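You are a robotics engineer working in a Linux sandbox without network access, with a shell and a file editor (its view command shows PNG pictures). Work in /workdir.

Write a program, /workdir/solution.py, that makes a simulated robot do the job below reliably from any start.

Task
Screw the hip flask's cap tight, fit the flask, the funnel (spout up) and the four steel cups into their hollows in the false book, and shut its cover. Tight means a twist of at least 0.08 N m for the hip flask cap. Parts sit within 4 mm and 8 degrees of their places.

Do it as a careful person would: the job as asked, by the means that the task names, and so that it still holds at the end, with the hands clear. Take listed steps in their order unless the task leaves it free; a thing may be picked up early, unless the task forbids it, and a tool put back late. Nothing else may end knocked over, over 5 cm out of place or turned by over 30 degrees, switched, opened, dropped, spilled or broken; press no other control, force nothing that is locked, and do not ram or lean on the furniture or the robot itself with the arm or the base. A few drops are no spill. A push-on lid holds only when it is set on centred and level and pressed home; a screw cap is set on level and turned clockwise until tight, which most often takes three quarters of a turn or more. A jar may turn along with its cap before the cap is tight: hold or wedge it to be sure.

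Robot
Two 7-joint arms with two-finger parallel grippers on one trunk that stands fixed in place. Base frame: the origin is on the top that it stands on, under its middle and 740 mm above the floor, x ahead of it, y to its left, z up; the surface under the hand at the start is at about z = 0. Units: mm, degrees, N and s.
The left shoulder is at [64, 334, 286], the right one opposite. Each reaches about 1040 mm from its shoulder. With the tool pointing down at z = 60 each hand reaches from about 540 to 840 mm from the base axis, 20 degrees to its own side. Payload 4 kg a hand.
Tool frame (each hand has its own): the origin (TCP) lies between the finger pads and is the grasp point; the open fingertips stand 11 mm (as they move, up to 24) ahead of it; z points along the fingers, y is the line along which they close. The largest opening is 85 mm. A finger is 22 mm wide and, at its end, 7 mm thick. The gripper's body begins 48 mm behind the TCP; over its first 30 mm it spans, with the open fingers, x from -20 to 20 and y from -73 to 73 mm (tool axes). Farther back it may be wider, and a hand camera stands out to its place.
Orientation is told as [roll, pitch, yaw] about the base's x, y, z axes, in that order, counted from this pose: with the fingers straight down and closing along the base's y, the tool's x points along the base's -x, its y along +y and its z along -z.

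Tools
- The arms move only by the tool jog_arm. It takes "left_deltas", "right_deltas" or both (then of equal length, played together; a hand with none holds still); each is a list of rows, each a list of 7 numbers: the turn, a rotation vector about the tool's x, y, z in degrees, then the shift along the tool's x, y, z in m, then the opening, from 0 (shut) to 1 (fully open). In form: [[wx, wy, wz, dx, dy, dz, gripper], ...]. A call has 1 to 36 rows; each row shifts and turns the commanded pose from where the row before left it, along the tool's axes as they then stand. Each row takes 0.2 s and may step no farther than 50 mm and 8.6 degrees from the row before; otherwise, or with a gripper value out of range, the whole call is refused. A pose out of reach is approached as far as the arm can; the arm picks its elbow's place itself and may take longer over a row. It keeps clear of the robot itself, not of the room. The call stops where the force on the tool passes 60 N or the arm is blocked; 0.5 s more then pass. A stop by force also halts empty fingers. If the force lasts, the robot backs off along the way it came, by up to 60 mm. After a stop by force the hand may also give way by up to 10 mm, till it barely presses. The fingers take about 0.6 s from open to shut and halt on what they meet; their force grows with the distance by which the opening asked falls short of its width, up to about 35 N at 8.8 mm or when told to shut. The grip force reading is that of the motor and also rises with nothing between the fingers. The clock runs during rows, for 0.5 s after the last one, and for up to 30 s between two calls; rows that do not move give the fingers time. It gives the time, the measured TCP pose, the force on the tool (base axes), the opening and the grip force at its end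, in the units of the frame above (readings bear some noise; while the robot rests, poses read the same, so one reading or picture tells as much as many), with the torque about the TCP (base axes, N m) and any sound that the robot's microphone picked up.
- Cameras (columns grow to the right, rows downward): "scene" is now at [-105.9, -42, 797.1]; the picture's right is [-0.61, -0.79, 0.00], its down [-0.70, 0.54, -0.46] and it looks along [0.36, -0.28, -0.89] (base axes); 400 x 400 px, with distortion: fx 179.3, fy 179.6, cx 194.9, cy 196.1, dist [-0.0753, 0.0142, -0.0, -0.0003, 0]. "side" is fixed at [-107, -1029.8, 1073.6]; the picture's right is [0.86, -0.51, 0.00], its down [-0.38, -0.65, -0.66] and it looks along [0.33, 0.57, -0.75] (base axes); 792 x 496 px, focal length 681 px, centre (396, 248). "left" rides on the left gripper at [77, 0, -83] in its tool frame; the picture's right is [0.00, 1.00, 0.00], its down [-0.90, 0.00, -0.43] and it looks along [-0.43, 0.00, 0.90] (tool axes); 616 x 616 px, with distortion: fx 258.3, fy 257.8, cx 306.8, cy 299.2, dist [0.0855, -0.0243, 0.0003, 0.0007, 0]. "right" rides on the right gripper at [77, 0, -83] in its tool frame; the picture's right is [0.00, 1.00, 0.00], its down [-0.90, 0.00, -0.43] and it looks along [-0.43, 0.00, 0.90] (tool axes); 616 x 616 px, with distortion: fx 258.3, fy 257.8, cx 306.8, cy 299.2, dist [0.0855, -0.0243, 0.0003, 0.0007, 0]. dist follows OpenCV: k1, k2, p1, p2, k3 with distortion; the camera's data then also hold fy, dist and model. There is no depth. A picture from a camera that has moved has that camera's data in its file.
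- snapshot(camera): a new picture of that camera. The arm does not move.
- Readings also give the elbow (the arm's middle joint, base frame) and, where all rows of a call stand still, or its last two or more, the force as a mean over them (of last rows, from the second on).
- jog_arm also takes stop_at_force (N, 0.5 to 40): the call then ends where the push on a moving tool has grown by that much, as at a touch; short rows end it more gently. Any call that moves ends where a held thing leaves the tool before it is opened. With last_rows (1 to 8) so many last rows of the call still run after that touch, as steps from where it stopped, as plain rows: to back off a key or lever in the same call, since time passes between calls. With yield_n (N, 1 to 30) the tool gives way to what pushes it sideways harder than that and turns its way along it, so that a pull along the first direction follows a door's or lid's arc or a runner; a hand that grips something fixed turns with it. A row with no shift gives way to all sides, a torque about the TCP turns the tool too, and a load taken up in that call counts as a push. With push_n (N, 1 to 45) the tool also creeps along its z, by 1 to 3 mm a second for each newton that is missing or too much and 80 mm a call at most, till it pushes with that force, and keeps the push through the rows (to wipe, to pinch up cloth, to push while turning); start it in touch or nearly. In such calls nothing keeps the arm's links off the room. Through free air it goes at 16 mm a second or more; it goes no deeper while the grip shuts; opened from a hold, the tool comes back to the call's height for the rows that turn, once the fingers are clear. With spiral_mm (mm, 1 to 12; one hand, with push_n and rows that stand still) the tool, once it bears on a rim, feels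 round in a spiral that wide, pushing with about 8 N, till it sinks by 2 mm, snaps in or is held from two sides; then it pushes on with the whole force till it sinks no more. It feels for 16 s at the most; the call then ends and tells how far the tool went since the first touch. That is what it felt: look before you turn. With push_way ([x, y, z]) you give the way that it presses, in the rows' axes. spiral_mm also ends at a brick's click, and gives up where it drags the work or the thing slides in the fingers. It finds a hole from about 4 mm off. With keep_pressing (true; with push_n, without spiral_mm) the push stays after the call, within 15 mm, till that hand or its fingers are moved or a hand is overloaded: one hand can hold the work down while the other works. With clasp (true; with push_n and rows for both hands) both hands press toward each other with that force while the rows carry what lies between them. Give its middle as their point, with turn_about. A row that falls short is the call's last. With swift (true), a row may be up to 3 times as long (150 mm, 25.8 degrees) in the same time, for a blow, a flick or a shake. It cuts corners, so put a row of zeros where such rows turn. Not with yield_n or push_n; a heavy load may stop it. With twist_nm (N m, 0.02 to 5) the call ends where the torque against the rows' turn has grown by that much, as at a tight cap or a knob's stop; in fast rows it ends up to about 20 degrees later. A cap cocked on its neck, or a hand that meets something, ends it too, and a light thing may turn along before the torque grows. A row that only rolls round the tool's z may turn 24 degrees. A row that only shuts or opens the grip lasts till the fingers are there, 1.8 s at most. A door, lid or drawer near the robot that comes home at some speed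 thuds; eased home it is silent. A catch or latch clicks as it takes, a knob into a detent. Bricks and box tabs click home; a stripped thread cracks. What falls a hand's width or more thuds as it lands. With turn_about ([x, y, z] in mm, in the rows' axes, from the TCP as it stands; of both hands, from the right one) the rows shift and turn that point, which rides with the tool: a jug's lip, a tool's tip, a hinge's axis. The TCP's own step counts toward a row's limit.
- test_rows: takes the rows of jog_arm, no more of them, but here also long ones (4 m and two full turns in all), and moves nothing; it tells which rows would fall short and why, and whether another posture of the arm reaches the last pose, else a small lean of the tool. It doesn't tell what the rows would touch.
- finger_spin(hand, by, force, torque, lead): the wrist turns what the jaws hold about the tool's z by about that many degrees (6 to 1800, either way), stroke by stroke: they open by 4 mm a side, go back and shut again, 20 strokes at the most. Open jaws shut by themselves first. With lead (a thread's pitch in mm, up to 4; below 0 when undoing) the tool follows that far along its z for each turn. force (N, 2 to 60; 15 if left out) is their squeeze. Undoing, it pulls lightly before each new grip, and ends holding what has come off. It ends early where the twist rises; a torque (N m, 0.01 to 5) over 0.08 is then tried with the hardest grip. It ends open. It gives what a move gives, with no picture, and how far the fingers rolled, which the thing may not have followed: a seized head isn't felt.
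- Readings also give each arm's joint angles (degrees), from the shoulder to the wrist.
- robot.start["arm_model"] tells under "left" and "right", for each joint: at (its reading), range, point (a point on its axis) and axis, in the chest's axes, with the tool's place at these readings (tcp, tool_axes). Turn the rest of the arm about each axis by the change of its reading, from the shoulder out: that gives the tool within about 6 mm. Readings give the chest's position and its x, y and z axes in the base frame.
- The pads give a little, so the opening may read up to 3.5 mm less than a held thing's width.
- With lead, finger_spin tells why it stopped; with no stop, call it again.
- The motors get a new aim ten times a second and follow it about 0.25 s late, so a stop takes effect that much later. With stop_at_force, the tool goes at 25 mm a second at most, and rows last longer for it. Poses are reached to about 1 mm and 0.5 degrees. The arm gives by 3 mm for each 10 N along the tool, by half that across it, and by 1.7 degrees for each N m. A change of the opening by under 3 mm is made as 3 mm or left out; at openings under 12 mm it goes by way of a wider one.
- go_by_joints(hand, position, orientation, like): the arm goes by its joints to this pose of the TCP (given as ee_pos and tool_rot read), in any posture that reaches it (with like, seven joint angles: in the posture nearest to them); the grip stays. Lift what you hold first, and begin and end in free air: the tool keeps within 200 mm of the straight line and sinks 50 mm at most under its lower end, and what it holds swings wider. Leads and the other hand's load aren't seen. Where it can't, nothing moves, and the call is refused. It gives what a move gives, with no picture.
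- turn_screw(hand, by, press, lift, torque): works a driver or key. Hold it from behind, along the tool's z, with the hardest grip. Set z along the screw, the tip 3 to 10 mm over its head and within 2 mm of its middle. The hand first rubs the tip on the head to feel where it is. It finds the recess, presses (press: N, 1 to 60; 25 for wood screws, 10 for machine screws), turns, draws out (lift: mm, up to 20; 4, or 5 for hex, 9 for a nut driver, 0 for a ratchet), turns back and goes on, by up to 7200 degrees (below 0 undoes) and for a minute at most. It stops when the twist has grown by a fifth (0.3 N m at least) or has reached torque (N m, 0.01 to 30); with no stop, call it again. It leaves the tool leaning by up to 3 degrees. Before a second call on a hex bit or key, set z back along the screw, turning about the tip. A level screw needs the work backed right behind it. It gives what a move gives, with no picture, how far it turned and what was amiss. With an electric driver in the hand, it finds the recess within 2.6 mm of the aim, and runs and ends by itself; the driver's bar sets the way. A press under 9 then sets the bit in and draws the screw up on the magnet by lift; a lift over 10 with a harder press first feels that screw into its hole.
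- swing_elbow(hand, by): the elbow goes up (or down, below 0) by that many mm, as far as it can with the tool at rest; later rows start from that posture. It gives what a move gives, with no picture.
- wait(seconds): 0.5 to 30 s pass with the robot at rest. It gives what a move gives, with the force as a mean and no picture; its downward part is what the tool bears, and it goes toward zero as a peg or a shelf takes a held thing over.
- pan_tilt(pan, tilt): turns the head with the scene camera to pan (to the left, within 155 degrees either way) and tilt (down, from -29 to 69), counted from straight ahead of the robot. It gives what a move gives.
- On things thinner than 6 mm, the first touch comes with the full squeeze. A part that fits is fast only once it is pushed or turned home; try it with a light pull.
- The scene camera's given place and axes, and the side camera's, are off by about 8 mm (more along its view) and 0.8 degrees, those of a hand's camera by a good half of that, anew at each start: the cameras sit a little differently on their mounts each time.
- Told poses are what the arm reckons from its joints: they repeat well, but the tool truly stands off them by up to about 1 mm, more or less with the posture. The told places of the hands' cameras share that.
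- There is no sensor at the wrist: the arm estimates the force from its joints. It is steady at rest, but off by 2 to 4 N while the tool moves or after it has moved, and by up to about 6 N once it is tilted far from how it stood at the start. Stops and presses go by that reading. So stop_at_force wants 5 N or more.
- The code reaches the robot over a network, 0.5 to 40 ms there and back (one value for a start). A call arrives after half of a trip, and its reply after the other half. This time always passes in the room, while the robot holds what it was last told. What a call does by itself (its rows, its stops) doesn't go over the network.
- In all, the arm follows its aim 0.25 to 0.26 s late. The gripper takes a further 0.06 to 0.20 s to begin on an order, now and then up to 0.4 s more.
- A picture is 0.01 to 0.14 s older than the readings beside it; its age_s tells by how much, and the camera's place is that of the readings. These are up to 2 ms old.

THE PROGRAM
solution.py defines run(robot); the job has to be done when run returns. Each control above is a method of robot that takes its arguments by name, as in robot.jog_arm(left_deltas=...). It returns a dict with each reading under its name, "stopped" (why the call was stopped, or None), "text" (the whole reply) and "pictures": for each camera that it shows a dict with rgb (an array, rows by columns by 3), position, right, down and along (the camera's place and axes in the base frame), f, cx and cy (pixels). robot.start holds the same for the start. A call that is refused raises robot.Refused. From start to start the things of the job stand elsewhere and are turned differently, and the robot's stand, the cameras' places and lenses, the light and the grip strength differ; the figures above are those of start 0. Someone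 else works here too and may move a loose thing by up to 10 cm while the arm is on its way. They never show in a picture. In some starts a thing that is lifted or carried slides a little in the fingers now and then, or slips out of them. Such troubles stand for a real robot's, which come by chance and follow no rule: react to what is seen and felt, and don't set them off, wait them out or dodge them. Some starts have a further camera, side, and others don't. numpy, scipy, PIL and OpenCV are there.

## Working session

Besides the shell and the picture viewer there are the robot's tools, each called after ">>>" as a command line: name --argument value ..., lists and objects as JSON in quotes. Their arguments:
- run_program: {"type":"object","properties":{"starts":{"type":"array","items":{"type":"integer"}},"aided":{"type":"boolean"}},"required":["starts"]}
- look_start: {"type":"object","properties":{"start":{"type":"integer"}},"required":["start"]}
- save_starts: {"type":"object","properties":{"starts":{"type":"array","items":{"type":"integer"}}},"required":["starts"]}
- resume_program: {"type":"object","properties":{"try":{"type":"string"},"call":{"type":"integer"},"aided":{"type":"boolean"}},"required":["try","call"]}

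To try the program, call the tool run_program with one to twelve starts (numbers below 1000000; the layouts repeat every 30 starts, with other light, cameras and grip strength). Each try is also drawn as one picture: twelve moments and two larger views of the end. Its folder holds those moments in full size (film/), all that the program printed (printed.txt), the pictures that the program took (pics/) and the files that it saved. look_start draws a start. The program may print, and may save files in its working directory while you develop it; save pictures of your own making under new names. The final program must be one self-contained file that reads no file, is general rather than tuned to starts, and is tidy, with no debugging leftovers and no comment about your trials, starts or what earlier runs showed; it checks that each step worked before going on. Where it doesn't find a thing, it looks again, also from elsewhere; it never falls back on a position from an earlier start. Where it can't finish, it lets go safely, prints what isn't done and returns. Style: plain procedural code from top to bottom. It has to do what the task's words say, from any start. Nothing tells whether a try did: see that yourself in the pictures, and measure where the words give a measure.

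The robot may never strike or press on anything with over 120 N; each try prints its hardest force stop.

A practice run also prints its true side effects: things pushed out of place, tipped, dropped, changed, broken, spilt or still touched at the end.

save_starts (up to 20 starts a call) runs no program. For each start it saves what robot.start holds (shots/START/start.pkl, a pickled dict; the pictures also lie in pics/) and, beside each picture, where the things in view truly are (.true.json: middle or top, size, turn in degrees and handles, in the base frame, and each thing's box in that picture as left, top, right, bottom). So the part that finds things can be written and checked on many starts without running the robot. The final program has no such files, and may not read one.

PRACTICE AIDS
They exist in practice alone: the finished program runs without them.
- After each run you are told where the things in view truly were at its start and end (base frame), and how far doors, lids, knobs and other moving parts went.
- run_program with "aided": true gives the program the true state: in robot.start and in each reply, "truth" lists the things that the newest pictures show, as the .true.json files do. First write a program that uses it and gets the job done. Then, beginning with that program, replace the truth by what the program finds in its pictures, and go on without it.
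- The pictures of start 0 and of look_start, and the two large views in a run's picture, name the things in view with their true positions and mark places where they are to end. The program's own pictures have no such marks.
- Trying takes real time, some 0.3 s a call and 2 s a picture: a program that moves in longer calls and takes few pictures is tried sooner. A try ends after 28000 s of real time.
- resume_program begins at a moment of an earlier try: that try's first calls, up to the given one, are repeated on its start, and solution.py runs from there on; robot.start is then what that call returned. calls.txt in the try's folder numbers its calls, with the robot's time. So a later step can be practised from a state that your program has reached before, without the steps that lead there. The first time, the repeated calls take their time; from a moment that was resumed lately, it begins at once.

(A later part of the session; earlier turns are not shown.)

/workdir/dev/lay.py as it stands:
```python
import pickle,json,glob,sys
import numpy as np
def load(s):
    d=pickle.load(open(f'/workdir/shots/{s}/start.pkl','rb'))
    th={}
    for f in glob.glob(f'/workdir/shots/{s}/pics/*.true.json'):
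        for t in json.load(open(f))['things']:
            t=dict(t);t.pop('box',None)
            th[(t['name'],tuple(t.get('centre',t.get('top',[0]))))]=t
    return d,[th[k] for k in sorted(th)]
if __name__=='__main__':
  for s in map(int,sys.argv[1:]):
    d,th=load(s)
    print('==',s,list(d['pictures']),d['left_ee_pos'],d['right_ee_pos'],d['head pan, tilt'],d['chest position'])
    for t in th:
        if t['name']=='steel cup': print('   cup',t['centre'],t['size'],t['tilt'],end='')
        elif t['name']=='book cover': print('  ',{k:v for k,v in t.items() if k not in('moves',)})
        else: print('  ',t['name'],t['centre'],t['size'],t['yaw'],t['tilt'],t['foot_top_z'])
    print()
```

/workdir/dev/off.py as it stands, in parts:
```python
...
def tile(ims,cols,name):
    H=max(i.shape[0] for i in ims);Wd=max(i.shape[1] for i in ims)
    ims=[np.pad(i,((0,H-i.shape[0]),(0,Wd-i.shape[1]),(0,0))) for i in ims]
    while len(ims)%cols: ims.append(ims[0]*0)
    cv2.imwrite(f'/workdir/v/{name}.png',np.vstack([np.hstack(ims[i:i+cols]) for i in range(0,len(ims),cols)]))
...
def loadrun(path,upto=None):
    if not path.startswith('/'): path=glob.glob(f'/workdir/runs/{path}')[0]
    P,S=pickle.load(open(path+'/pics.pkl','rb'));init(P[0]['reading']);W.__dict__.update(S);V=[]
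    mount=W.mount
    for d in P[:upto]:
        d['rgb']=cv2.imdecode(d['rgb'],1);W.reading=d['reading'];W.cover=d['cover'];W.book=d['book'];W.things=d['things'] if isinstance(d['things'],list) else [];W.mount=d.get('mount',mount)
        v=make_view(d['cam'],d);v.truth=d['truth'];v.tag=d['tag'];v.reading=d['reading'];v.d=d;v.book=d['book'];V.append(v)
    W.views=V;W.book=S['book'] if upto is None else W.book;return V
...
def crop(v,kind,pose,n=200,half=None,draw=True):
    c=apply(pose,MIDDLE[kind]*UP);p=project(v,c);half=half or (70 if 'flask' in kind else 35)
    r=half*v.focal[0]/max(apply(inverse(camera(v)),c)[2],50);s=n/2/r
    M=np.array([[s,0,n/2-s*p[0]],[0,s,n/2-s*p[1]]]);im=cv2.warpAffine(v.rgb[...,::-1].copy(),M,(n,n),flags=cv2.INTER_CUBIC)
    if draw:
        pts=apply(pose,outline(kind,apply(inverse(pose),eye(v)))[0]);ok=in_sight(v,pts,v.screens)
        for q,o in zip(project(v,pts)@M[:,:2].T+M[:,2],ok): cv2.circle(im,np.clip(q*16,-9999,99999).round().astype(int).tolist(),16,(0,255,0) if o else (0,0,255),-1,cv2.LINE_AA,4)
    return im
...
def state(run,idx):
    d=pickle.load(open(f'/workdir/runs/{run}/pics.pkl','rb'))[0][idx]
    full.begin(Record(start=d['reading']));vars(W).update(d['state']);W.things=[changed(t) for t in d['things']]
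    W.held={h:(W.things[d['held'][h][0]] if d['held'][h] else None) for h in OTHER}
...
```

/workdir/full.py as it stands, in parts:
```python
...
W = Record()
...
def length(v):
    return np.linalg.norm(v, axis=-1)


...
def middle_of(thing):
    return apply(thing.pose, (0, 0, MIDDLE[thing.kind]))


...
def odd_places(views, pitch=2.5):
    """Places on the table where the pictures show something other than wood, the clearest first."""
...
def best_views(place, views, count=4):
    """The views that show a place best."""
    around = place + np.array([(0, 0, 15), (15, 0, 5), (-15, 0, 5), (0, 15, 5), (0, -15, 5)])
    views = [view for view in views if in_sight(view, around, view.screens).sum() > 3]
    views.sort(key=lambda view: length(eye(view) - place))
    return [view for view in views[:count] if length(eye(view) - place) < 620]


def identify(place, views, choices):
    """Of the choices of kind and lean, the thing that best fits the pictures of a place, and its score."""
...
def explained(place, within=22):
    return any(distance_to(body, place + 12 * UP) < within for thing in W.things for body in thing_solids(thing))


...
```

```bash
cd /workdir && cat src/80_cap.py src/85_pack.py src/90_run.py
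```

```text
# ---------------------------------------------------------------- the cap

def the(kind):
    """The handiest thing of a kind that is not packed yet."""
    loose = [thing for thing in W.things if thing.kind == kind and thing.hollow is None]
    if not loose:
        raise Trouble(f"a {kind} is nowhere to be seen")
    return min(loose, key=lambda thing: min([way[0] for way in ways_to_take(thing)], default=np.inf)) if loose[1:] else loose[0]


def ready_cap(cap):
    """Move the cap, if need be, to where a hand can take it from straight above. Gives that hand."""
    empty_hands(but=cap)
    for _ in range(8):
        square = [min([way[:2] for way in ways_to_take(cap) if way[2].packs], default=(np.inf,)) for _ in cover_choices()]
        if square[0][0] < 25:
            return square[0][1]
        if square[1][0] < 20:
            swing_cover(other_cover_angle())
            continue
        onward = [(0, hand, grips_for("cap")[0]) for hand in sorted(W.calibrated)]
        plan = min([plan_relay(cap, [(cost + toll, *rest) for cost, *rest in ways_to_take(cap)], onward, 2)
                    for toll in cover_choices()], key=lambda plan: plan.cost)
        if np.isinf(plan.cost) and np.isfinite(square[0][0]):
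            return square[0][1]
        make_move(cap, plan)
    raise Trouble("there is no way to take the cap")


def turning_poses(hand, axis, tool):
    """The tool's pose turned clockwise about the z axis of a frame, from one end of the wrist's roll to the other."""
    poses = axis @ turn("z", np.arange(0, 360, 8)) @ inverse(axis) @ tool
    roll = solve(hand, poses)[:, 5]
    return poses[np.argsort(roll)][np.abs(np.sort(roll)) < 155]


def rest_of_turn(hand, poses):
    return poses[np.argmin(length(step_between(W.aim[hand], poses))):]


def room_to_turn(hand, place, bodies):
    """The clearance of a hand that turns the cap of a flask standing at a place; below 0 if it is out of reach."""
    poses = turning_poses(hand, frame(place), frame(place + CAP_SEAT * UP) @ grips_for("cap")[0].pose)[::3]
    joints = solve(hand, np.vstack([poses, shift(z=75) @ poses]))
    return clearance(hand, joints, 30, bodies).min() if in_range(joints).all() and strain(joints).min() < 0.7 else -1.0


def stand_flask(hand, flask):
    """Stand the flask, unless it already stands so, where the hand can turn above it and it can turn along."""
    bodies = grip_obstacles(hand, flask)
    free = min(distance_to(body, flask.pose[:3, 3] + z * UP) for body in bodies for z in (3, 35, 90))
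    if flask.grip is None and flask.pose[2, 2] > 0.99 and free > 33 and room_to_turn(hand, flask.pose[:3, 3], bodies) > 10:
        return
    spots = np.array([spot for spot in free_spots(flask, 70) if room_to_turn(hand, spot, bodies) > 20])
    if not len(spots):
        raise Trouble("there is no room to cap the flask")
    spots = spots[np.argsort(length(spots - flask.pose[:3, 3]))[:30]]
    carry(flask, (frame(spots)[:, None] @ turn("z", np.arange(0, 180, 20))).reshape(-1, 4, 4))


def flask_below(flask, view, reach):
    """The pose of the standing flask in a picture taken from over its neck, however it is turned."""
    place = flask.pose[:3, 3] * (1, 1, 0)
    pose, score = fit_resting("flask", 0, place, [view], screens_near(place, [view], [flask]), reach)
    if score < 0.28:
        lose(flask, "does not stand where it did")
    return min(spun("flask", pose), key=lambda like: length(step_between(flask.pose, like)))


def set_cap_on(hand, flask, cap):
    """Fetch the cap and set it level on the neck, with the wrist wound back."""
    if cap.grip is None:
        ways = [way for way in ways_to_take(cap) if way[2].packs and way[1] == hand]
        if not ways:
            raise Trouble("the cap cannot be taken from above")
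        take(hand, cap, *min(ways, key=lambda way: way[0])[2:4])
    over = frame(apply(flask.pose, (NECK_TOP + 35) * UP))
    travel(hand, solve(hand, turning_poses(hand, over, over @ cap.first_grip)[0]))
    spin = turn("z", np.degrees(np.arctan2(cap.pose[1, 0], cap.pose[0, 0])))
    for height in (10, 3):
        flask.pose = flask_below(flask, check_held(hand), 9)
        if not W.grip[hand].packs:
            raise Trouble("the cap has slid in the fingers")
        settle(hand, frame(apply(flask.pose, (NECK_TOP + height) * UP)) @ spin @ cap.grip)
    jog(hand, [shift(z=-12) @ W.aim[hand]], 1.5, stop_at_force=7)


def start_cap():
    """Set the cap on the standing flask and give it its first turn. It has caught if the flask can be lifted by it."""
    find_missing("flask", "cap")
    flask, cap = the("flask"), the("cap")
    hand = ready_cap(cap)
    stand_flask(hand, flask)
    set_cap_on(hand, flask, cap)
    move(hand, rest_of_turn(hand, turning_poses(hand, frame(cap.pose[:3, 3]), W.aim[hand])), push_n=6)
    W.aim[hand] = tool_pose(hand)
    flask.pose = flask_below(flask, look(hand), 6)
    hanging = inverse(tool_pose(hand)) @ flask.pose
    move(hand, shift(z=[3, 10, 30, 60]) @ W.aim[hand] @ turn("z", [0, 0, 0, -30]), 10, rest=1)
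    view = look(hand)
    bodies = screens_near(flask.pose[:3, 3], [view], [flask, cap])
    left_behind, lifted = (refine("flask", pose, [view], bodies, pose, (1.5, 1.5, 1.5, 0, 0, 4))[1]
                           for pose in (flask.pose, view.tool @ hanging))
    if lifted < left_behind:
        raise Trouble("the cap has not caught on the thread")
    W.things = [thing for thing in W.things if thing is not cap]
    W.parts = ["capped flask"] + PARTS[2:]
    flask.kind, flask.pose = "capped flask", view.tool @ hanging
    note_grip(hand, flask, grips_for(flask.kind)[0], inverse(hanging))


def meeting(hand, flask):
    """Where to hold the flask by its cap, as low as can be, for the other hand to grip its body: the pose and that grip."""
    helper, spots = OTHER[hand], table_cells(50, 0)
    spots = spots[(inland(spots) > 110) & (length((spots - W.shoulder[helper])[:, :2]) < 1020)]
    heights, yaws = combinations((12, 35, 70, 110, 160), np.arange(0, 360, 15))
    poses = (frame(spots)[:, None] @ shift(z=heights) @ turn("z", yaws)).reshape(-1, 4, 4)
    joints = solve(hand, poses @ flask.grip)
    poses = poses[in_range(joints) & (joints[:, 5] < 30) & (strain(joints) < 0.7)]
    holds = [new_grip(past(height, depth, tilt), tilt, width, yaw)
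             for tilt, height in ((90, 45), (75, 38), (-90, 50), (-75, 50), (-60, 50))
             for depth, width, yaw in ((5, 20, 0), (14, 58, 90))]
    bodies = {side: obstacles(side, [flask], other_arm=False) for side in OTHER}
    costs, postures = map(np.array, zip(*[grip_costs(helper, flask.kind, poses, hold, bodies[helper], 24, 8) for hold in holds]))
    costs += poses[:, 2, 3] / 12 + length(poses[:, :3, 3] - flask.pose[:3, 3]) / 100
    found = []
    for i, j in zip(*np.unravel_index(np.argsort(costs, None)[:min(np.isfinite(costs).sum(), 400)], costs.shape)):
        turning = solve(hand, poses[j] @ turn("z", -np.arange(0, 121, 20)) @ flask.grip)
        room = min(clearance(hand, turning, 18, arm_solids(helper, postures[i, j])[:7]).min(),
                   clearance(hand, turning, 18, bodies[hand], load_spheres(flask)).min())
        if room > 8:
            found.append((costs[i, j] + 100 / room, poses[j], holds[i]))
        if len(found) == 20:
            break
    if not found:
        raise Trouble("there is no place where both hands reach the flask")
    return min(found, key=lambda choice: choice[0])[1:]


def hold_body(hand, flask):
    """Bring the flask, which hangs by its cap from the hand, between the fingers of the other hand."""
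    helper = OTHER[hand]
    pose, hold = meeting(hand, flask)
    W.shunned.append((helper, pose @ hold.pose))
    travel(hand, solve(hand, pose @ flask.grip))
    check_held(hand)
    settle(hand, pose @ flask.grip)
    set_opening(helper, hold.width + 24)
    travel(helper, follow(helper, pose @ hold.pose @ shift(z=[0, -BACK_OFF]))[0][1])
    move(helper, [pose @ hold.pose], 6, rest=1, stop_at_force=12)
    settle(helper, pose @ hold.pose)
    if abs(set_opening(helper, hold.width - 10) - hold.width) > 4.5:
        let_go(helper, hold.width + 24)
        raise Trouble("the other hand has not got hold of the flask")
    return hold


def hand_over(hand, grip):
    """Note that what a hand held is now borne by the other one."""
    thing, W.held[hand] = W.held[hand], None
    note_grip(OTHER[hand], thing, grip, inverse(thing.pose) @ tool_pose(OTHER[hand]))


def tighten_cap():
    """Hold the flask's body in one hand and turn the cap with the other till the wrist feels that it is tight."""
    find_missing("capped flask")
    flask = the("capped flask")
    by_cap = grips_for(flask.kind)[0]
    hand = next((hand for hand in OTHER if W.held[hand] is flask and W.grip[hand].width == by_cap.width), None)
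    if hand is None:
        hand = nearest_hand()
        stand_flask(hand, flask)
        take(hand, flask, by_cap, min(spun(flask.kind, flask.pose), key=lambda pose: abs(solve(hand, pose @ by_cap.pose)[5])))
    helper, hold = OTHER[hand], hold_body(hand, flask)
    poses = turning_poses(hand, flask.pose, W.aim[hand])
    clear = clearance(hand, solve(hand, poses), 30, obstacles(hand, other_arm=False) + arm_solids(helper)[:7]) > 4
    runs = np.cumsum(~clear)
    poses = poses[clear & (runs == runs[-len(rest_of_turn(hand, poses))])]
    hand_over(hand, hold)
    turned, stroke = 0, rest_of_turn(hand, poses)
    while turned < 450:
        move(hand, shift(z=-PITCH * (turned + 8 * np.arange(len(stroke))).clip(0, 450) / 360) @ stroke)
        turned, stroke = turned + 8 * (len(stroke) - 1), poses
        if turned < 450:
            stroke = poses[-(470 - turned) // 8 - 1:]
            set_opening(hand, 30)
            move(hand, shift(z=-PITCH * turned / 360) @ stroke[::-1])
            set_opening(hand, 0)
    for torque in (0.2, 0.2, 0.15, 0.15, 0.1):
        why = take_reading(hand, W.robot.finger_spin(hand=hand, by=120, force=30, torque=torque, lead=PITCH))
        W.aim[hand], W.opening[hand] = tool_pose(hand), W.reading[hand + "_width"]
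        if why and "torque asked for" in why:
            break
    else:
        raise Trouble("the cap does not get tight")
    if abs(W.reading[helper + "_width"] - hold.width) > 4.5:
        lose(flask, "has slipped out of the fingers")
    W.tight = True
    settle(hand, shift(z=-PITCH * 1.2) @ rest_of_turn(hand, poses)[0])
    if abs(set_opening(hand, 0) - by_cap.width) > 4.5:
        raise Trouble("the cap is not between the fingers")
    hand_over(helper, by_cap)
    let_go(helper, hold.width + 24)
    check_held(hand)


# ---------------------------------------------------------------- packing

def pack(kind):
    """Fill all the hollows for a kind of thing."""
    while empty_hollows(kind):
        find_missing(kind)
        if empty_hollows(kind):
            carry(the(kind), np.array(empty_hollows(kind)), packing=True)


def inspect_book():
    """Look into the book from three sides, to see that all that is packed sits in its hollow."""
    hand = nearest_hand()
    use(hand)
    views = close_views(hand, apply(W.book, (0, 0, 25)), 3, 220)
    for thing in W.things:
        if not (sits_in_hollow(thing, views, 0.35) or sits_in_hollow(thing, close_views(hand, middle_of(thing), 3), 0.35)):
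            lose(thing, "does not sit in its hollow")


# ---------------------------------------------------------------- the job

def begin(robot):
    W.robot, W.reading = robot, robot.start
    W.shoulder = {"left": np.array([60, 330, 285.8]), "right": np.array([60, -330, 285.8])}
    W.head = np.array([-150.0, -20.0, 800.0])
    W.aim = {hand: tool_pose(hand) for hand in OTHER}
    W.opening = {hand: FULL_OPENING for hand in OTHER}
    W.mount = {hand: np.eye(4) for hand in OTHER}
    W.held, W.grip, W.parked = (dict.fromkeys(OTHER) for _ in range(3))
    W.parts, W.things, W.walls, W.clutter = list(PARTS), [], [], []
    W.book_views, W.shunned, W.calibrated = [], [], set()
    W.book, W.cover, W.last_seen = None, COVER_OPEN, []
    W.table, W.cover_known, W.tight, W.shut, W.dice = None, True, False, False, np.random.default_rng(0)


def undone():
    """What is still to be done."""
    loose = missing() + [thing.kind for thing in W.things if thing.hollow is None]
    return (["the cap is not tight"] * (not W.tight) + [f"a {kind} is not in its hollow" for kind in loose if kind != "cap"]
            + ["the cover is not shut"] * (not W.shut))


def do_job():
    """Do what is still to be done, in the order of the task."""
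    if W.table is None:
        find_workplace()
    if not W.cover_known:
        check_cover(nearest_hand())
    if "cap" in W.parts:
        start_cap()
    if not W.tight:
        tighten_cap()
    for kind in ("capped flask", "funnel", "cup"):
        pack(kind)
    if W.cover > 80:
        inspect_book()
    shut_cover()


def back_off():
    """After trouble, bring the hands out into free air: an empty one back along its fingers, a laden one upward."""
    for hand in sorted(OTHER, key=lambda hand: W.held[hand] is not None):
        width = W.reading[hand + "_width"]
        if W.held[hand] is not None:
            jog(hand, [shift(z=np.clip(110 - W.aim[hand][2, 3], 0, LIFT)) @ W.aim[hand]], 12)
        elif W.aim[hand][2, 3] < 70 or clearance(hand, joints_now(hand)[None], width, obstacles(hand))[0] < 12:
            let_go(hand, width + 8)


def retire(hand):
    """Let go safely and take the hand away."""
    back_off()
    try:
        empty_hands()
    except Trouble:
        if W.held[hand] is not None and inland(W.aim[hand][:3, 3]) > 40:
            jog(hand, [shift(z=-W.aim[hand][2, 3]) @ W.aim[hand]], 4, stop_at_force=6)
            let_go(hand, W.grip[hand].width + 9)
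    park(hand)


def run(robot):
    begin(robot)
    troubles, least_undone = [], len(undone())
    while undone() and len(troubles) < 16 and max(map(troubles.count, troubles), default=0) < 6:
        try:
            if troubles:
                back_off()
                if troubles.count(troubles[-1]) % 2 == 0:
                    empty_hands()
            do_job()
        except (Trouble, robot.Refused) as trouble:
            print(f"At {W.reading['time']:.0f} s: {trouble}.")
            troubles = troubles * (len(undone()) >= least_undone) + [str(trouble)]
            least_undone = min(least_undone, len(undone()))
    for hand in sorted(OTHER, key=lambda hand: W.held[hand] is not None) if W.table is not None else ():
        try:
            retire(hand)
        except (Trouble, robot.Refused) as trouble:
            print(f"At the end: {trouble}.")
    print("Not done: " + "; ".join(undone()) + "." if undone() else "The job is done.")
```

```bash
cd /workdir && cat dev/off.py && cat dev/lg.sh dev/ed.py dev/pv.py && grep -n "nowhere\|SLID\|slip\|left the" runs/037_start136/log.txt | head -20
```

```text
import sys,pickle,time,glob; sys.path.insert(0,'/workdir')
import full
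from full import *
from lay import load
np.set_printoptions(precision=1,suppress=True,linewidth=170)
def init(r):
    W.reading=r;W.mount={h:np.eye(4) for h in OTHER}
    W.shoulder={'left':np.array([60,330,285.8]),'right':np.array([60,-330,285.8])};W.head=np.array([-150,-20,800.])
    W.aim={h:tool_pose(h) for h in OTHER};W.opening={h:85. for h in OTHER};W.held={h:None for h in OTHER}
    W.things=[];W.walls=[];W.clutter=[];W.cover=150.;W.book=None
def tile(ims,cols,name):
    H=max(i.shape[0] for i in ims);Wd=max(i.shape[1] for i in ims)
    ims=[np.pad(i,((0,H-i.shape[0]),(0,Wd-i.shape[1]),(0,0))) for i in ims]
    while len(ims)%cols: ims.append(ims[0]*0)
    cv2.imwrite(f'/workdir/v/{name}.png',np.vstack([np.hstack(ims[i:i+cols]) for i in range(0,len(ims),cols)]))
def yaw_of(T): return np.degrees(np.arctan2(T[1,0],T[0,0]))
def loadrun(path,upto=None):
    if not path.startswith('/'): path=glob.glob(f'/workdir/runs/{path}')[0]
    P,S=pickle.load(open(path+'/pics.pkl','rb'));init(P[0]['reading']);W.__dict__.update(S);V=[]
    mount=W.mount
    for d in P[:upto]:
        d['rgb']=cv2.imdecode(d['rgb'],1);W.reading=d['reading'];W.cover=d['cover'];W.book=d['book'];W.things=d['things'] if isinstance(d['things'],list) else [];W.mount=d.get('mount',mount)
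        v=make_view(d['cam'],d);v.truth=d['truth'];v.tag=d['tag'];v.reading=d['reading'];v.d=d;v.book=d['book'];V.append(v)
    W.views=V;W.book=S['book'] if upto is None else W.book;return V
def small(v,n=300): return cv2.resize(v.rgb[...,::-1],(n,n),interpolation=cv2.INTER_AREA)
KIND={'hip flask':'flask','hip flask cap':'cap','small steel funnel':'funnel','steel cup':'cup'}
def truths(V):
    D={}
    for v in V:
        for t in v.truth or []:
            if t['name'] in KIND: D[(t['name'],round(t['centre'][0]/10),round(t['centre'][1]/10))]=t
    return list(D.values())
def crop(v,kind,pose,n=200,half=None,draw=True):
    c=apply(pose,MIDDLE[kind]*UP);p=project(v,c);half=half or (70 if 'flask' in kind else 35)
    r=half*v.focal[0]/max(apply(inverse(camera(v)),c)[2],50);s=n/2/r
    M=np.array([[s,0,n/2-s*p[0]],[0,s,n/2-s*p[1]]]);im=cv2.warpAffine(v.rgb[...,::-1].copy(),M,(n,n),flags=cv2.INTER_CUBIC)
    if draw:
        pts=apply(pose,outline(kind,apply(inverse(pose),eye(v)))[0]);ok=in_sight(v,pts,v.screens)
        for q,o in zip(project(v,pts)@M[:,:2].T+M[:,2],ok): cv2.circle(im,np.clip(q*16,-9999,99999).round().astype(int).tolist(),16,(0,255,0) if o else (0,0,255),-1,cv2.LINE_AA,4)
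    return im
def recal(V):
    h=V[0].name;U=[v for v in V if v.name==h and fit_book([v],W.book,(4,3))[1]>120];W.book=fit_book(U,W.book,(4,3,2,2),h)[0]
def state(run,idx):
    d=pickle.load(open(f'/workdir/runs/{run}/pics.pkl','rb'))[0][idx]
    full.begin(Record(start=d['reading']));vars(W).update(d['state']);W.things=[changed(t) for t in d['things']]
    W.held={h:(W.things[d['held'][h][0]] if d['held'][h] else None) for h in OTHER}
def calls(run): return pickle.load(open(f'/workdir/runs/{run}/calls.pkl','rb'))
# lg.sh RUN from to
awk -v a=${2:-0} -v b=${3:-9999} '$1>=a && $1<=b' /workdir/runs/$1/log.txt | grep -v "identify\|refit_cam" | sed "s/take_reading //; s/check_//; s/{'stopped': //; s/(right hand): //; s/(left hand): //; s/  */ /g; s/capped flask/G/; s/plan_carry/PLAN/" | cut -c1-${4:-190}
def path(p): return p if '/' in p else '/workdir/src/'+p+'.py'*(not p.endswith('.py'))
def sub(p,a,b):
    p=path(p);s=open(p).read();assert a in s,(p,a);open(p,'w').write(s.replace(a,b))
def cut(p,a,b,new):
    p=path(p);s=open(p).read();i=s.index(a);j=s.index(b,i) if b else len(s);open(p,'w').write(s[:i]+new+s[j:])
# pv.py RUN idx... : pictures with the believed outlines
from off import *
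V=loadrun(sys.argv[1]);ims=[]
for i in map(int,sys.argv[2:]):
    v=V[i];W.mount=v.d['mount'];im=v.rgb[...,::-1].copy()
    for t in v.d['things']:
        p=apply(t.pose,outline(t.kind,apply(inverse(t.pose),eye(v)))[0])
        for q,o in zip(project(v,p),in_sight(v,p,v.screens)): cv2.circle(im,np.clip(q*16,-9999,99999).round().astype(int).tolist(),14,(0,255,0) if o else (0,0,255),-1,cv2.LINE_AA,4)
    cv2.putText(im,f'{i} {v.tag[-3:-1]}',(5,20),0,.6,(255,0,0),2)
    n=616 if len(sys.argv)<5 else 420;ims.append(cv2.resize(im,(n,n),interpolation=cv2.INTER_AREA))
tile(ims,min(3,len(ims)),'a')
34:162.6 take_reading TROUBLE the cap has slipped out of the fingers [0.63, 0.63]
35:162.6 set_cap_on TROUBLE the cap has slipped out of the fingers [0.63, 0.63]
36:162.6 start_cap TROUBLE the cap has slipped out of the fingers [0.63, 0.63]
65:488.6 start_cap TROUBLE a cap is nowhere to be seen [0.23, 0.18]
86:719.1 start_cap TROUBLE a cap is nowhere to be seen [0.09, 0.13]
112:992.9 start_cap TROUBLE a cap is nowhere to be seen [0.18, 0.32]
133:1207.7 start_cap TROUBLE a cap is nowhere to be seen [0.36, 0.27]
160:1463.0 start_cap TROUBLE a cap is nowhere to be seen [0.21, 0.09]
224:1942.5 start_cap TROUBLE a cap is nowhere to be seen [0.1, 0.13]
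```

```bash
cd /workdir && sed -n 1,66p runs/037_start136/log.txt | cut -c1-200; cat dev/rec.py
```

```text
0.0 go_by_joints left -> 5.6 MB 126
13.6 refit_camera right [ 1.9  1.6  5.4  0.2 -0.3  0.1] 
32.8 swing_elbow right -> 33.9 MB 267
35.4 swing_elbow right -> 36.6
51.2 swing_elbow right -> 52.4
56.9 refit_camera right [ 1.6  1.7  5.5  0.2 -0.3  0.1] 
56.9 identify [ 511 -571] cup 0 0.68 n4 
56.9 identify [ 241 -119] cup 0 0.70 n4 
56.9 identify [ 296 -573] cup 0 0.69 n1 
56.9 identify [  -5 -240] cup 0 0.70 n3 
56.9 identify [ 506 -642] cap 0 0.77 n4 
56.9 identify [ 587 -541] flask 0 0.76 n4 (13s)
56.9 identify [ 296 -573] cup 82 0.42 n1 (4s)
56.9 identify [ 506 -642] cap 0 0.70 n4 (6s)
56.9 identify [ 773 -783] cap 90 0.41 n1 (3s)
56.9 identify [ 751 -803] cup 82 0.50 n1 
56.9 identify [ 912 -642] cup 82 0.47 n1 
56.9 identify [ 199 -443] cap 90 0.44 n1 
56.9 identify [ 675 -879] cup 82 0.48 n1 (3s)
56.9 identify [ 642 -915] cup 82 0.51 n1 
82.3 identify [ 500 -642] cap 0 0.76 n4 (17s)
88.0 identify [ 264 -557] cup 0 0.62 n2 (6s)
88.0 find_things missing ['funnel'] pics 15 (162s)
100.0 swing_elbow right -> 101.5 MB 387
126.2 swing_elbow right -> 129.8
134.5 swing_elbow right -> 135.7
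143.6 refit_camera right [ 1.6  1.6  5.5  0.2 -0.3  0.1] 
143.6 identify [ 183 -466] funnel 0 0.64 n2 
143.6 find_things missing [] pics 25 (2s)
151.3 swing_elbow right -> 152.7
152.7 check_resting cap [0.73, 0.75] err[ 0.  -0.3 -0.5] tilt 0/0 
157.4 take right cap tilt 0 w 18.2
159.1 check_held 0.63 w18.2 [-0.8  0.6  0.6  1.7] err[-0.   0.2 -0.7] tilt 2/0 pic26 
162.6 take_reading TROUBLE the cap has slipped out of the fingers [0.63, 0.63]
162.6 set_cap_on TROUBLE the cap has slipped out of the fingers [0.63, 0.63]
162.6 start_cap TROUBLE the cap has slipped out of the fingers [0.63, 0.63]
162.6 back_off  
164.1 swing_elbow right -> 165.9
171.6 refit_camera right [ 1.9  1.9  5.3  0.2 -0.4  0.1] 
171.6 find_things missing ['cap'] pics 31 (11s)
184.3 swing_elbow right -> 185.5
189.2 swing_elbow right -> 190.4
206.5 swing_elbow right -> 207.9
213.5 swing_elbow right -> 215.4
225.2 refit_camera right [ 1.8  1.9  5.3  0.2 -0.3  0.1] 
225.2 identify [ 889 -672] cap 90 0.37 n1 
225.2 identify [ 833 -714] cup 82 0.37 n2 
225.2 find_things missing ['cap'] pics 41 (22s)
280.6 swing_elbow right -> 282.3
295.0 swing_elbow right -> 296.2
305.6 refit_camera right [ 1.8  1.9  5.3  0.2 -0.3  0.1] 
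305.6 identify [ 978 -557] cap 90 0.53 n1 
305.6 identify [ 616 -941] cap 90 0.36 n3 
339.7 find_things missing ['cap'] pics 53 (48s)
363.4 cover_angle 92.0 0.77 
365.5 swing_cover None 91.0 (20s)
370.9 refit_camera right [ 1.8  1.9  5.3  0.2 -0.3  0.1] 
370.9 identify [ 978 -557] cap 90 0.53 n1  MB 453
370.9 identify [ 616 -941] cap 90 0.36 n3 
370.9 identify [ 928 -614] cap 90 0.41 n2 
430.3 find_things missing ['cap'] pics 63 (86s)
442.2 swing_elbow right -> 443.5
452.1 fit_fallen cap 0.41 [-62 -36  27] err[-195.7  129.8   18.2] tilt 77/90 pics 66 (26s)
488.6 fit_fallen cap 0.40 [-104   95   14] err[-301.7  218.5    5.1] tilt 121/90 pics 69 (6s)
488.6 start_cap TROUBLE a cap is nowhere to be seen [0.23, 0.18]
488.6 back_off  
# dev wrapper: records every picture with readings, truth and program state
import resource,copy,sys,pickle,time,traceback; sys.path.insert(0,'/workdir')
import full
from full import *
np.set_printoptions(precision=1,suppress=True,linewidth=170)
CALLS=[];NC=[0];PICS=[];TRUTH={}
def yaw_of(T): return np.degrees(np.arctan2(T[1,0],T[0,0]))
class Spy:
    def __init__(s,r): s.r=r;s.start=r.start;s.Refused=r.Refused
    def __getattr__(s,n):
        def f(**k):
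            NC[0]+=1
            try: o=getattr(s.r,n)(**k)
            except s.Refused as e: print('   REFUSED',n,e);raise
            if n=='test_rows' and 'fall short' in o['text']: log('TEST',len(list(k.values())[0]),o['text'][-200:].replace('\n',' '))
            if n in('go_by_joints','swing_elbow'): log(n,k['hand'],'->',o['time'])
            if 'left_elbow' in o:
                CALLS.append((NC[0],n,{a:b for a,b in o.items() if a not in('pictures','text','arm_model')},{h:W.held[h] and W.held[h].kind for h in OTHER}));slides(o)
            if n=='snapshot':
                d=dict(o['pictures'][k['camera']]);d['rgb']=cv2.imencode('.png',np.asarray(d['rgb']))[1]
                d.update(cam=k['camera'],truth=o.get('truth'),reading={a:b for a,b in W.reading.items() if a not in('pictures','truth','arm_model')},
                  book=W.book,cover=W.cover,tag=[f.name for f in traceback.extract_stack()[-6:-2]],things=[Record(**{**vars(t),'views':[]}) for t in W.things],held={h:[i for i,t in enumerate(W.things) if t is W.held[h]] for h in OTHER},mount=dict(W.mount),grips=copy.deepcopy(W.grip),call=NC[0],
                  state=copy.deepcopy({a:b for a,b in vars(W).items() if a not in('robot','reading','things','held','book_views','truth')}))
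                PICS.append(d);W.truth=o.get('truth')
            return o
        return f
def save():
    pickle.dump(CALLS,open('calls.pkl','wb'))
    pickle.dump((PICS,{k:getattr(W,k) for k in('mount','table','table_x','table_y','grain','walls','book') if hasattr(W,k)}),open('pics.pkl','wb'))
def guarded(main,robot):
    t=time.time()
    try: main(Spy(robot))
    except Exception: print(traceback.format_exc()[-900:])
    save();print('real',round(time.time()-t),'sim',W.reading['time'],'MB',resource.getrusage(0).ru_maxrss//1024)
KIND={'hip flask':'flask','hip flask cap':'cap','small steel funnel':'funnel','steel cup':'cup'}
def true_thing(t):
    k=KIND[t['name']];half={'flask':53,'cap':7.5,'funnel':19,'cup':18.5}[k]
    T=turn('z',t['yaw'])@turn('x',t['tilt']);T=frame(t['centre'])@T@shift(z=-half)
    return new_thing(k,T)
def all_truth():
    D={}
    for p in PICS:
        for t in p['truth'] or []:
            if t['name'] in KIND: D[(t['name'],round(t['centre'][0]/10),round(t['centre'][1]/10))]=t
    return [true_thing(t) for t in D.values()]

def err(t):
    T=[x for x in (getattr(W,'truth',None) or []) if KIND.get(x['name'])==t.kind.split()[-1]]
    if not T: return ''
    c=apply(t.pose,UP*{'flask':53,'cap':7.5,'funnel':19,'cup':18.5}[t.kind.split()[-1]]);x=min(T,key=lambda x:length(c-x['centre']))
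    return f"err{c-x['centre']} tilt {angle_between(t.pose[:3,2],UP):.0f}/{x['tilt']}"
def extra(r): return {k:str(v).replace('stopped in row','row').replace('the force on the tool changed by as much as was asked','FORCE').split('; the commanded')[0] for k,v in r.items() if not k.startswith(('left_','right_','chest','head','text','truth','pictures','time','stopped in','arm_model','hardest','stops so')) and 'allow a turn' not in k and v}
def show(h,tag='',*a):
    r=W.reading;print(tag,r['time'],r[h+'_ee_pos'],'F',r[h+'_wrist_force'],'Tz',r[h+'_wrist_torque'][2],'w',r[h+'_width'],extra(r) or '',*a)
LOG=[]
PEAK=[0]
def log(*a):
    m=resource.getrusage(0).ru_maxrss//1024
    if m>PEAK[0]+60: PEAK[0]=m;a+=('MB',m)
    LOG.append(' '.join(map(str,(W.reading['time'],)+a)));open('log.txt','a').write(LOG[-1]+'\n')
SCORES=[]
def hook(name,after):
    f=getattr(full,name)
    def g(*a,**k):
        t=time.time()
        try: r=f(*a,**k)
        except Trouble as e: log(name,'TROUBLE',e,np.round(SCORES[-2:],2).tolist());raise
        m=after(r,*a,**k)
        if m is not None: log(name,m,f'({time.time()-t:.0f}s)' if time.time()-t>2 else '')
        return r
    setattr(full,name,g);globals()[name]=g
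hook('refine',lambda r,*a,**k:SCORES.append(r[1]))
hook('check_resting',lambda r,h,t:f"{t.kind} {np.round(SCORES[-2:],2).tolist()} {err(t)}")
hook('check_held',lambda r,h:f"{SCORES[-1]:.2f} w{W.reading[h+'_width']} {step_between(W.held[h].grip,W.grip[h].pose)[[0,1,2,4]]} {err(W.held[h])} pic{len(PICS)-1}")
hook('plan_carry',lambda r,t,*a,**k:'NONE' if np.isinf(r.cost) else f"{t.kind} {np.int32(t.pose[:3,3])} {r.hand} tilt {r.grip.tilt} w{r.grip.width} cost {r.cost:.0f} cover {r.cover:.0f} final {r.final} to {np.int32(r.target[:3,3])}")
hook('identify',lambda r,p,v,c:f"{np.int32(p[:2])} {r[0].kind} {angle_between(r[0].pose[:3,2],UP):.0f} {r[1]:.2f} n{len(r[0].views)}" if r[0] and r[1]>.36 else None)
hook('note_grip',lambda r,h,t,g,p:REL.clear() or log('take',h,t.kind,'tilt',g.tilt,'w',W.reading[h+'_width']))
#{W.reading[h+'_width']} f{W.reading[h+'_finger_force']}")
hook('take_reading',lambda r,h,rep:f"{h} {rep[h+'_ee_pos']} {extra(rep)}" if extra(rep) else None)
hook('find_things',lambda r,*a:f"missing {missing()} pics {len(PICS)}")
hook('fit_fallen',lambda r,k,v,s:f"{k} {r[1]:.2f} {np.int32(apply(inverse(W.book),middle_of(r[0])))} {err(r[0])} pics {len(PICS)}")
hook('swing_cover',lambda r,e:f"{r} {e}")
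hook('refit_camera',lambda r,h:f"{h} {step_between(np.eye(4),W.mount[h])}")
hook('meeting',lambda r,*a:f"{np.int32(r[0][:3,3])} tilt {r[1].tilt} w{r[1].width}")
hook('detour',lambda r,a,b,m:f"{'NOWAY' if r is None else len(r)} {a} {b}")

hook('cover_angle',lambda r,v:f"{r[0]} {r[1]:.2f}")
hook('press_cover',lambda r,h,f:f"{r:.1f}")
hook('sits_in_hollow',lambda r,t,v,l:f"{t.kind} {SCORES[-1]:.2f} {r}")
hook('borne_out',lambda r,t,v:f"{t.kind} {r} {err(t)}")
hook('back_off',lambda r:'')
hook('tighten_cap',lambda r:str([(t['centre'][2],t['yaw']) for t in W.truth or [] if 'flask' in t['name']]))
hook('set_cap_on',lambda r,h,f,c:f"z{c.pose[2,3]:.1f} "+str([(t['centre'][2],t['yaw']) for t in W.truth or [] if 'flask' in t['name']]))
hook('fit_held',lambda r,*a:SCORES.append(r[1]))
def checkpoint(name):
    pickle.dump({k:v for k,v in vars(W).items() if k!='robot'},open(f'/workdir/dev/ck_{name}.pkl','wb'));print('CHECKPOINT',name,NC[0])
def restore(name,robot):
    vars(W).update(pickle.load(open(f'/workdir/dev/ck_{name}.pkl','rb')));W.robot=robot
hook('start_cap',lambda r:f"{np.round(SCORES[-2:],2).tolist()}")
hook('set_down',lambda r,h,t,b:f"{h} {np.int32(t[:3,3])}")

REL={}
def slides(o):
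    for h in OTHER:
        t=W.held[h]
        if t is None or o[h+'_finger_force']<8: REL.pop(h,None);continue
        T=frame(o[h+'_ee_pos'],Rotation.from_euler('xyz',o[h+'_tool_rot'],degrees=True).as_matrix())@hand_down()
        X=[x for x in o.get('truth') or [] if KIND.get(x['name'])==t.kind.split()[-1]]
        if not X: continue
        x=min(X,key=lambda x:length(T[:3,3]-x['centre']));r=np.r_[apply(inverse(T),x['centre']),x['tilt']-angle_between((T@inverse(t.first_grip))[:3,2],UP)]
        if h in REL and (length(r[:3]-REL[h][:3])>2.5 or abs(r[3]-REL[h][3])>4): log('SLIDE',t.kind,r-REL[h],'down',-T[2,:3],'w',o[h+'_width'])
        REL[h]=r
def revive(run,idx,robot):
    d=pickle.load(open(f'/workdir/runs/{run}/pics.pkl','rb'))[0][idx]
    full.begin(Record(start=d['reading']));vars(W).update(d['state']);W.robot=robot;W.things=d['things']
    W.held={h:(W.things[d['held'][h][0]] if d['held'][h] else None) for h in OTHER}
```

```bash
cd /workdir/dev && cat > t20.py <<'E'
from off import *
V=loadrun('037_start136',41);state('037_start136',40)
cap=np.array([527,-595,9.])
U=V[27:41]
for n in (4,14):
    pl=odd_places(U[:n])
    print([(np.int32(p[:2]).tolist(),explained(p),round(float(length(p[:2]-cap[:2])))) for p in pl[:12]])
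print([(t.kind,np.int32(middle_of(t))) for t in W.things])
B=best_views(cap*(1,1,0),U)
t,s=identify(cap*(1,1,0),U,[('cap',0),('cap',90)]);print(s,t and middle_of(t))
tile([crop(v,'cap',t.pose,300,80) for v in B],4,'a')
E
python t20.py
```

```text
[([512, -576], True, 23), ([588, -534], True, 86), ([265, -151], True, 515), ([335, -572], False, 193), ([287, -574], True, 240), ([495, -481], False, 117), ([447, -514], False, 113), ([421, -530], False, 123), ([395, -546], False, 140), ([615, -868], False, 288), ([613, -764], False, 190)]
[([515, -580], True, 18), ([245, -139], True, 535), ([887, -674], False, 369), ([-6, -254], True, 633), ([601, -522], True, 104), ([335, -572], False, 193), ([69, -18], False, 736), ([287, -574], True, 240), ([23, -284], False, 592), ([831, -716], False, 328), ([732, -823], False, 307), ([758, -796], False, 307)]
[('cup', array([ 499, -564,   18], dtype=int32)), ('cup', array([ 244, -129,   18], dtype=int32)), ('cup', array([   5, -246,   18], dtype=int32)), ('flask', array([ 583, -520,   47], dtype=int32)), ('cup', array([ 264, -557,   18], dtype=int32)), ('funnel', array([ 190, -468,   13], dtype=int32))]
0.5446448849428331 [ 526.7 -595.8    9.1]
```

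View /workdir/v/a.png

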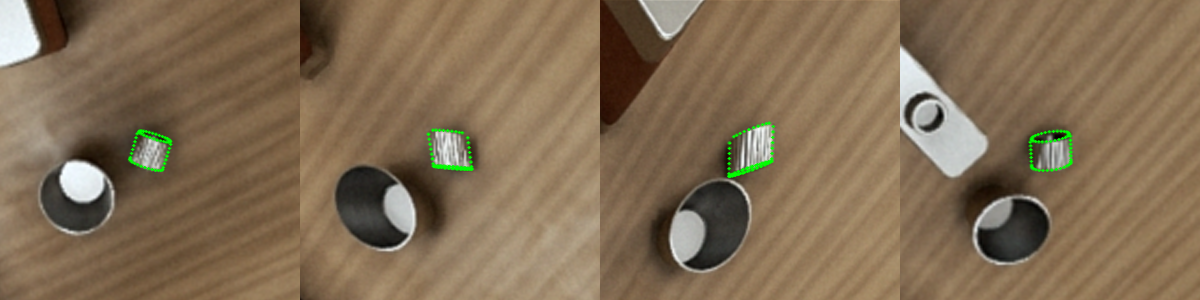

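```bash
cd /workdir && cat src/30_cam.py | sed -n 1,75p; cat dev/fall.sh dev/build.sh; cat dev/sol_drop.py
```

```text
# ---------------------------------------------------------------- pictures

def make_view(name, picture):
    """A picture with its camera, the bodies that may hide things in it, and the pixels that its own gripper takes up."""
    rgb = np.asarray(picture["rgb"])
    axes = np.array([picture["right"], picture["down"], picture["along"]]).T
    view = Record(name=name, rgb=rgb, told=frame(picture["position"], Rotation.from_matrix(axes).as_matrix()),
                  focal=np.array([picture["f"], picture.get("fy", picture["f"])]),
                  centre=np.array([picture["cx"], picture["cy"]]), dist=picture.get("dist", np.zeros(5)),
                  blind=np.zeros(rgb.shape[:2], np.uint8), cover=W.cover, heeded=1.0, odd=None)
    view.screens = [body for hand in OTHER for body in arm_solids(hand)[:3 if hand == name else None]]
    view.screens += [body for body in stand_solids() if body.name != "head"] + book_solids()
    view.things = [body for thing in W.things for body in thing_solids(thing)]
    if name in OTHER:
        view.tool = tool_pose(name)
        spheres = hand_spheres(W.reading[name + "_width"])
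        spheres = spheres[(spheres[:, 2] > -100) & (spheres[:, 0] < 30)]
        centres = apply(view.tool, spheres[:, :3])
        sizes = (spheres[:, 3] + 3) * view.focal[0] / np.maximum(apply(inverse(camera(view)), centres)[:, 2], 30)
        for pixel, size in zip(project(view, centres), sizes):
            cv2.circle(view.blind, pixel.round().astype(int).tolist(), int(size), 1, -1)
        view.blind[int(project(view, apply(view.tool, (20, 0, -51)))[1]):] = 1
    return view


def snapshot(name):
    return make_view(name, W.robot.snapshot(camera=name)["pictures"][name])


@lru_cache(12)
def colours(view):
    """For each pixel, on a log scale: its brightness, its red over its blue and its red over its green."""
    return np.log(view.rgb.astype(np.float32) + 16) @ np.float32([[1 / 3, 1, 1], [1 / 3, 0, -1], [1 / 3, -1, 0]])


def camera(view):
    return view.told @ W.mount[view.name] if view.name in W.mount else view.told


def eye(view):
    return camera(view)[:3, 3]


def project(view, points, pose=None):
    pose = camera(view) if pose is None else pose
    local = (points - pose[:3, 3]) @ pose[:3, :3]
    depth = np.maximum(local[..., 2], 1.0)
    x, y = local[..., 0] / depth, local[..., 1] / depth
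    k1, k2, p1, p2, k3 = view.dist
    r = np.minimum(x * x + y * y, 3.0)
    scale = 1 + r * (k1 + r * (k2 + r * k3)) + np.clip(2 * p1 * y + 2 * p2 * x, -0.1, 0.1)
    return np.stack([x * scale + p2 * r, y * scale + p1 * r], -1) * view.focal + view.centre


def sample(image, pixels):
    """The image's values at the pixels, which may lie between the grid's points."""
    flat = np.clip(pixels, -9, 9999).reshape(-1, 2).astype(np.float32)
    sheet = np.pad(flat, ((0, 256 - len(flat) % 256), (0, 0))).reshape(-1, 256, 2)
    values = cv2.remap(image, sheet, None, cv2.INTER_LINEAR, borderMode=cv2.BORDER_REPLICATE)
    return values.reshape((-1,) + image.shape[2:])[:len(flat)].reshape(pixels.shape[:-1] + image.shape[2:])


def in_sight(view, points, bodies=(), margin=0.0):
    pixels = project(view, points)
    inside = np.all((pixels > 4) & (pixels < np.array(view.rgb.shape[1::-1]) - 5), -1) & (sample(view.blind, pixels) == 0)
    inside[inside] = ~hidden(eye(view), points[inside], bodies, margin)
    return inside


def grid_points(pose, x, y, pitch, z=0.0):
    """Points of a level plane in the pose's frame, indexed by x and then y."""
    across = np.meshgrid(np.arange(*x, pitch), np.arange(*y, pitch), [float(z)], indexing="ij")
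    return apply(pose, np.stack(across, -1)[:, :, 0])


cd /workdir/dev; export OMP_NUM_THREADS=1 OPENBLAS_NUM_THREADS=1; rm -f log.txt; (python3 f1.py 0 >/tmp/a 2>&1 & python3 f1.py 1 >/tmp/b 2>&1; wait); sort -n /tmp/a /tmp/b
cd /workdir; cat src/*.py > full.py; python3 -c "import ast;ast.parse(open('/workdir/full.py').read())"
# practice harness: the fingers are opened on purpose over the book, to exercise the recovery
import sys; sys.path.insert(0,'/workdir/dev')
from rec import *
_travel=full.travel;DONE=[];SEEN=[]
def travel(hand,goal):
    t=W.held[hand];n=len(undone())
    if t is not None and W.tight and length(forward(hand,goal)[:2,3]-W.book[:2,3])<130 and n not in DONE:
        DONE.append(n);dice=np.random.default_rng(int(W.reading['time']*10))
        _travel(hand,goal)
        for _ in range(50):
            p=apply(W.book,(dice.uniform(-70,75),dice.uniform(-100,100),0));d=(p-middle_of(t))*(1,1,0)
            T=frame(d+15*UP)@W.aim[hand];q=solve(hand,T,goal[3])
            if length(d)>25 and in_range(q) and clearance(hand,q[None],85,obstacles(hand),load_spheres(t))[0]>3: break
        else: return
        rows=rows_along(W.aim[hand],[shift(z=15)@W.aim[hand],T],W.opening[hand],30)
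        rows[-1][6]=(W.grip[hand].width+12)/85;rows+=[[0]*6+[rows[-1][6]]]*4
        W.robot.jog_arm(**{hand+'_deltas':rows});W.aim[hand]=T;log('DROP',t.kind);W.opening[hand]=0;move(hand,[shift(z=30)@T],rest=3)
    _travel(hand,goal)
full.travel=travel
def run(robot): guarded(full.run,robot)
```

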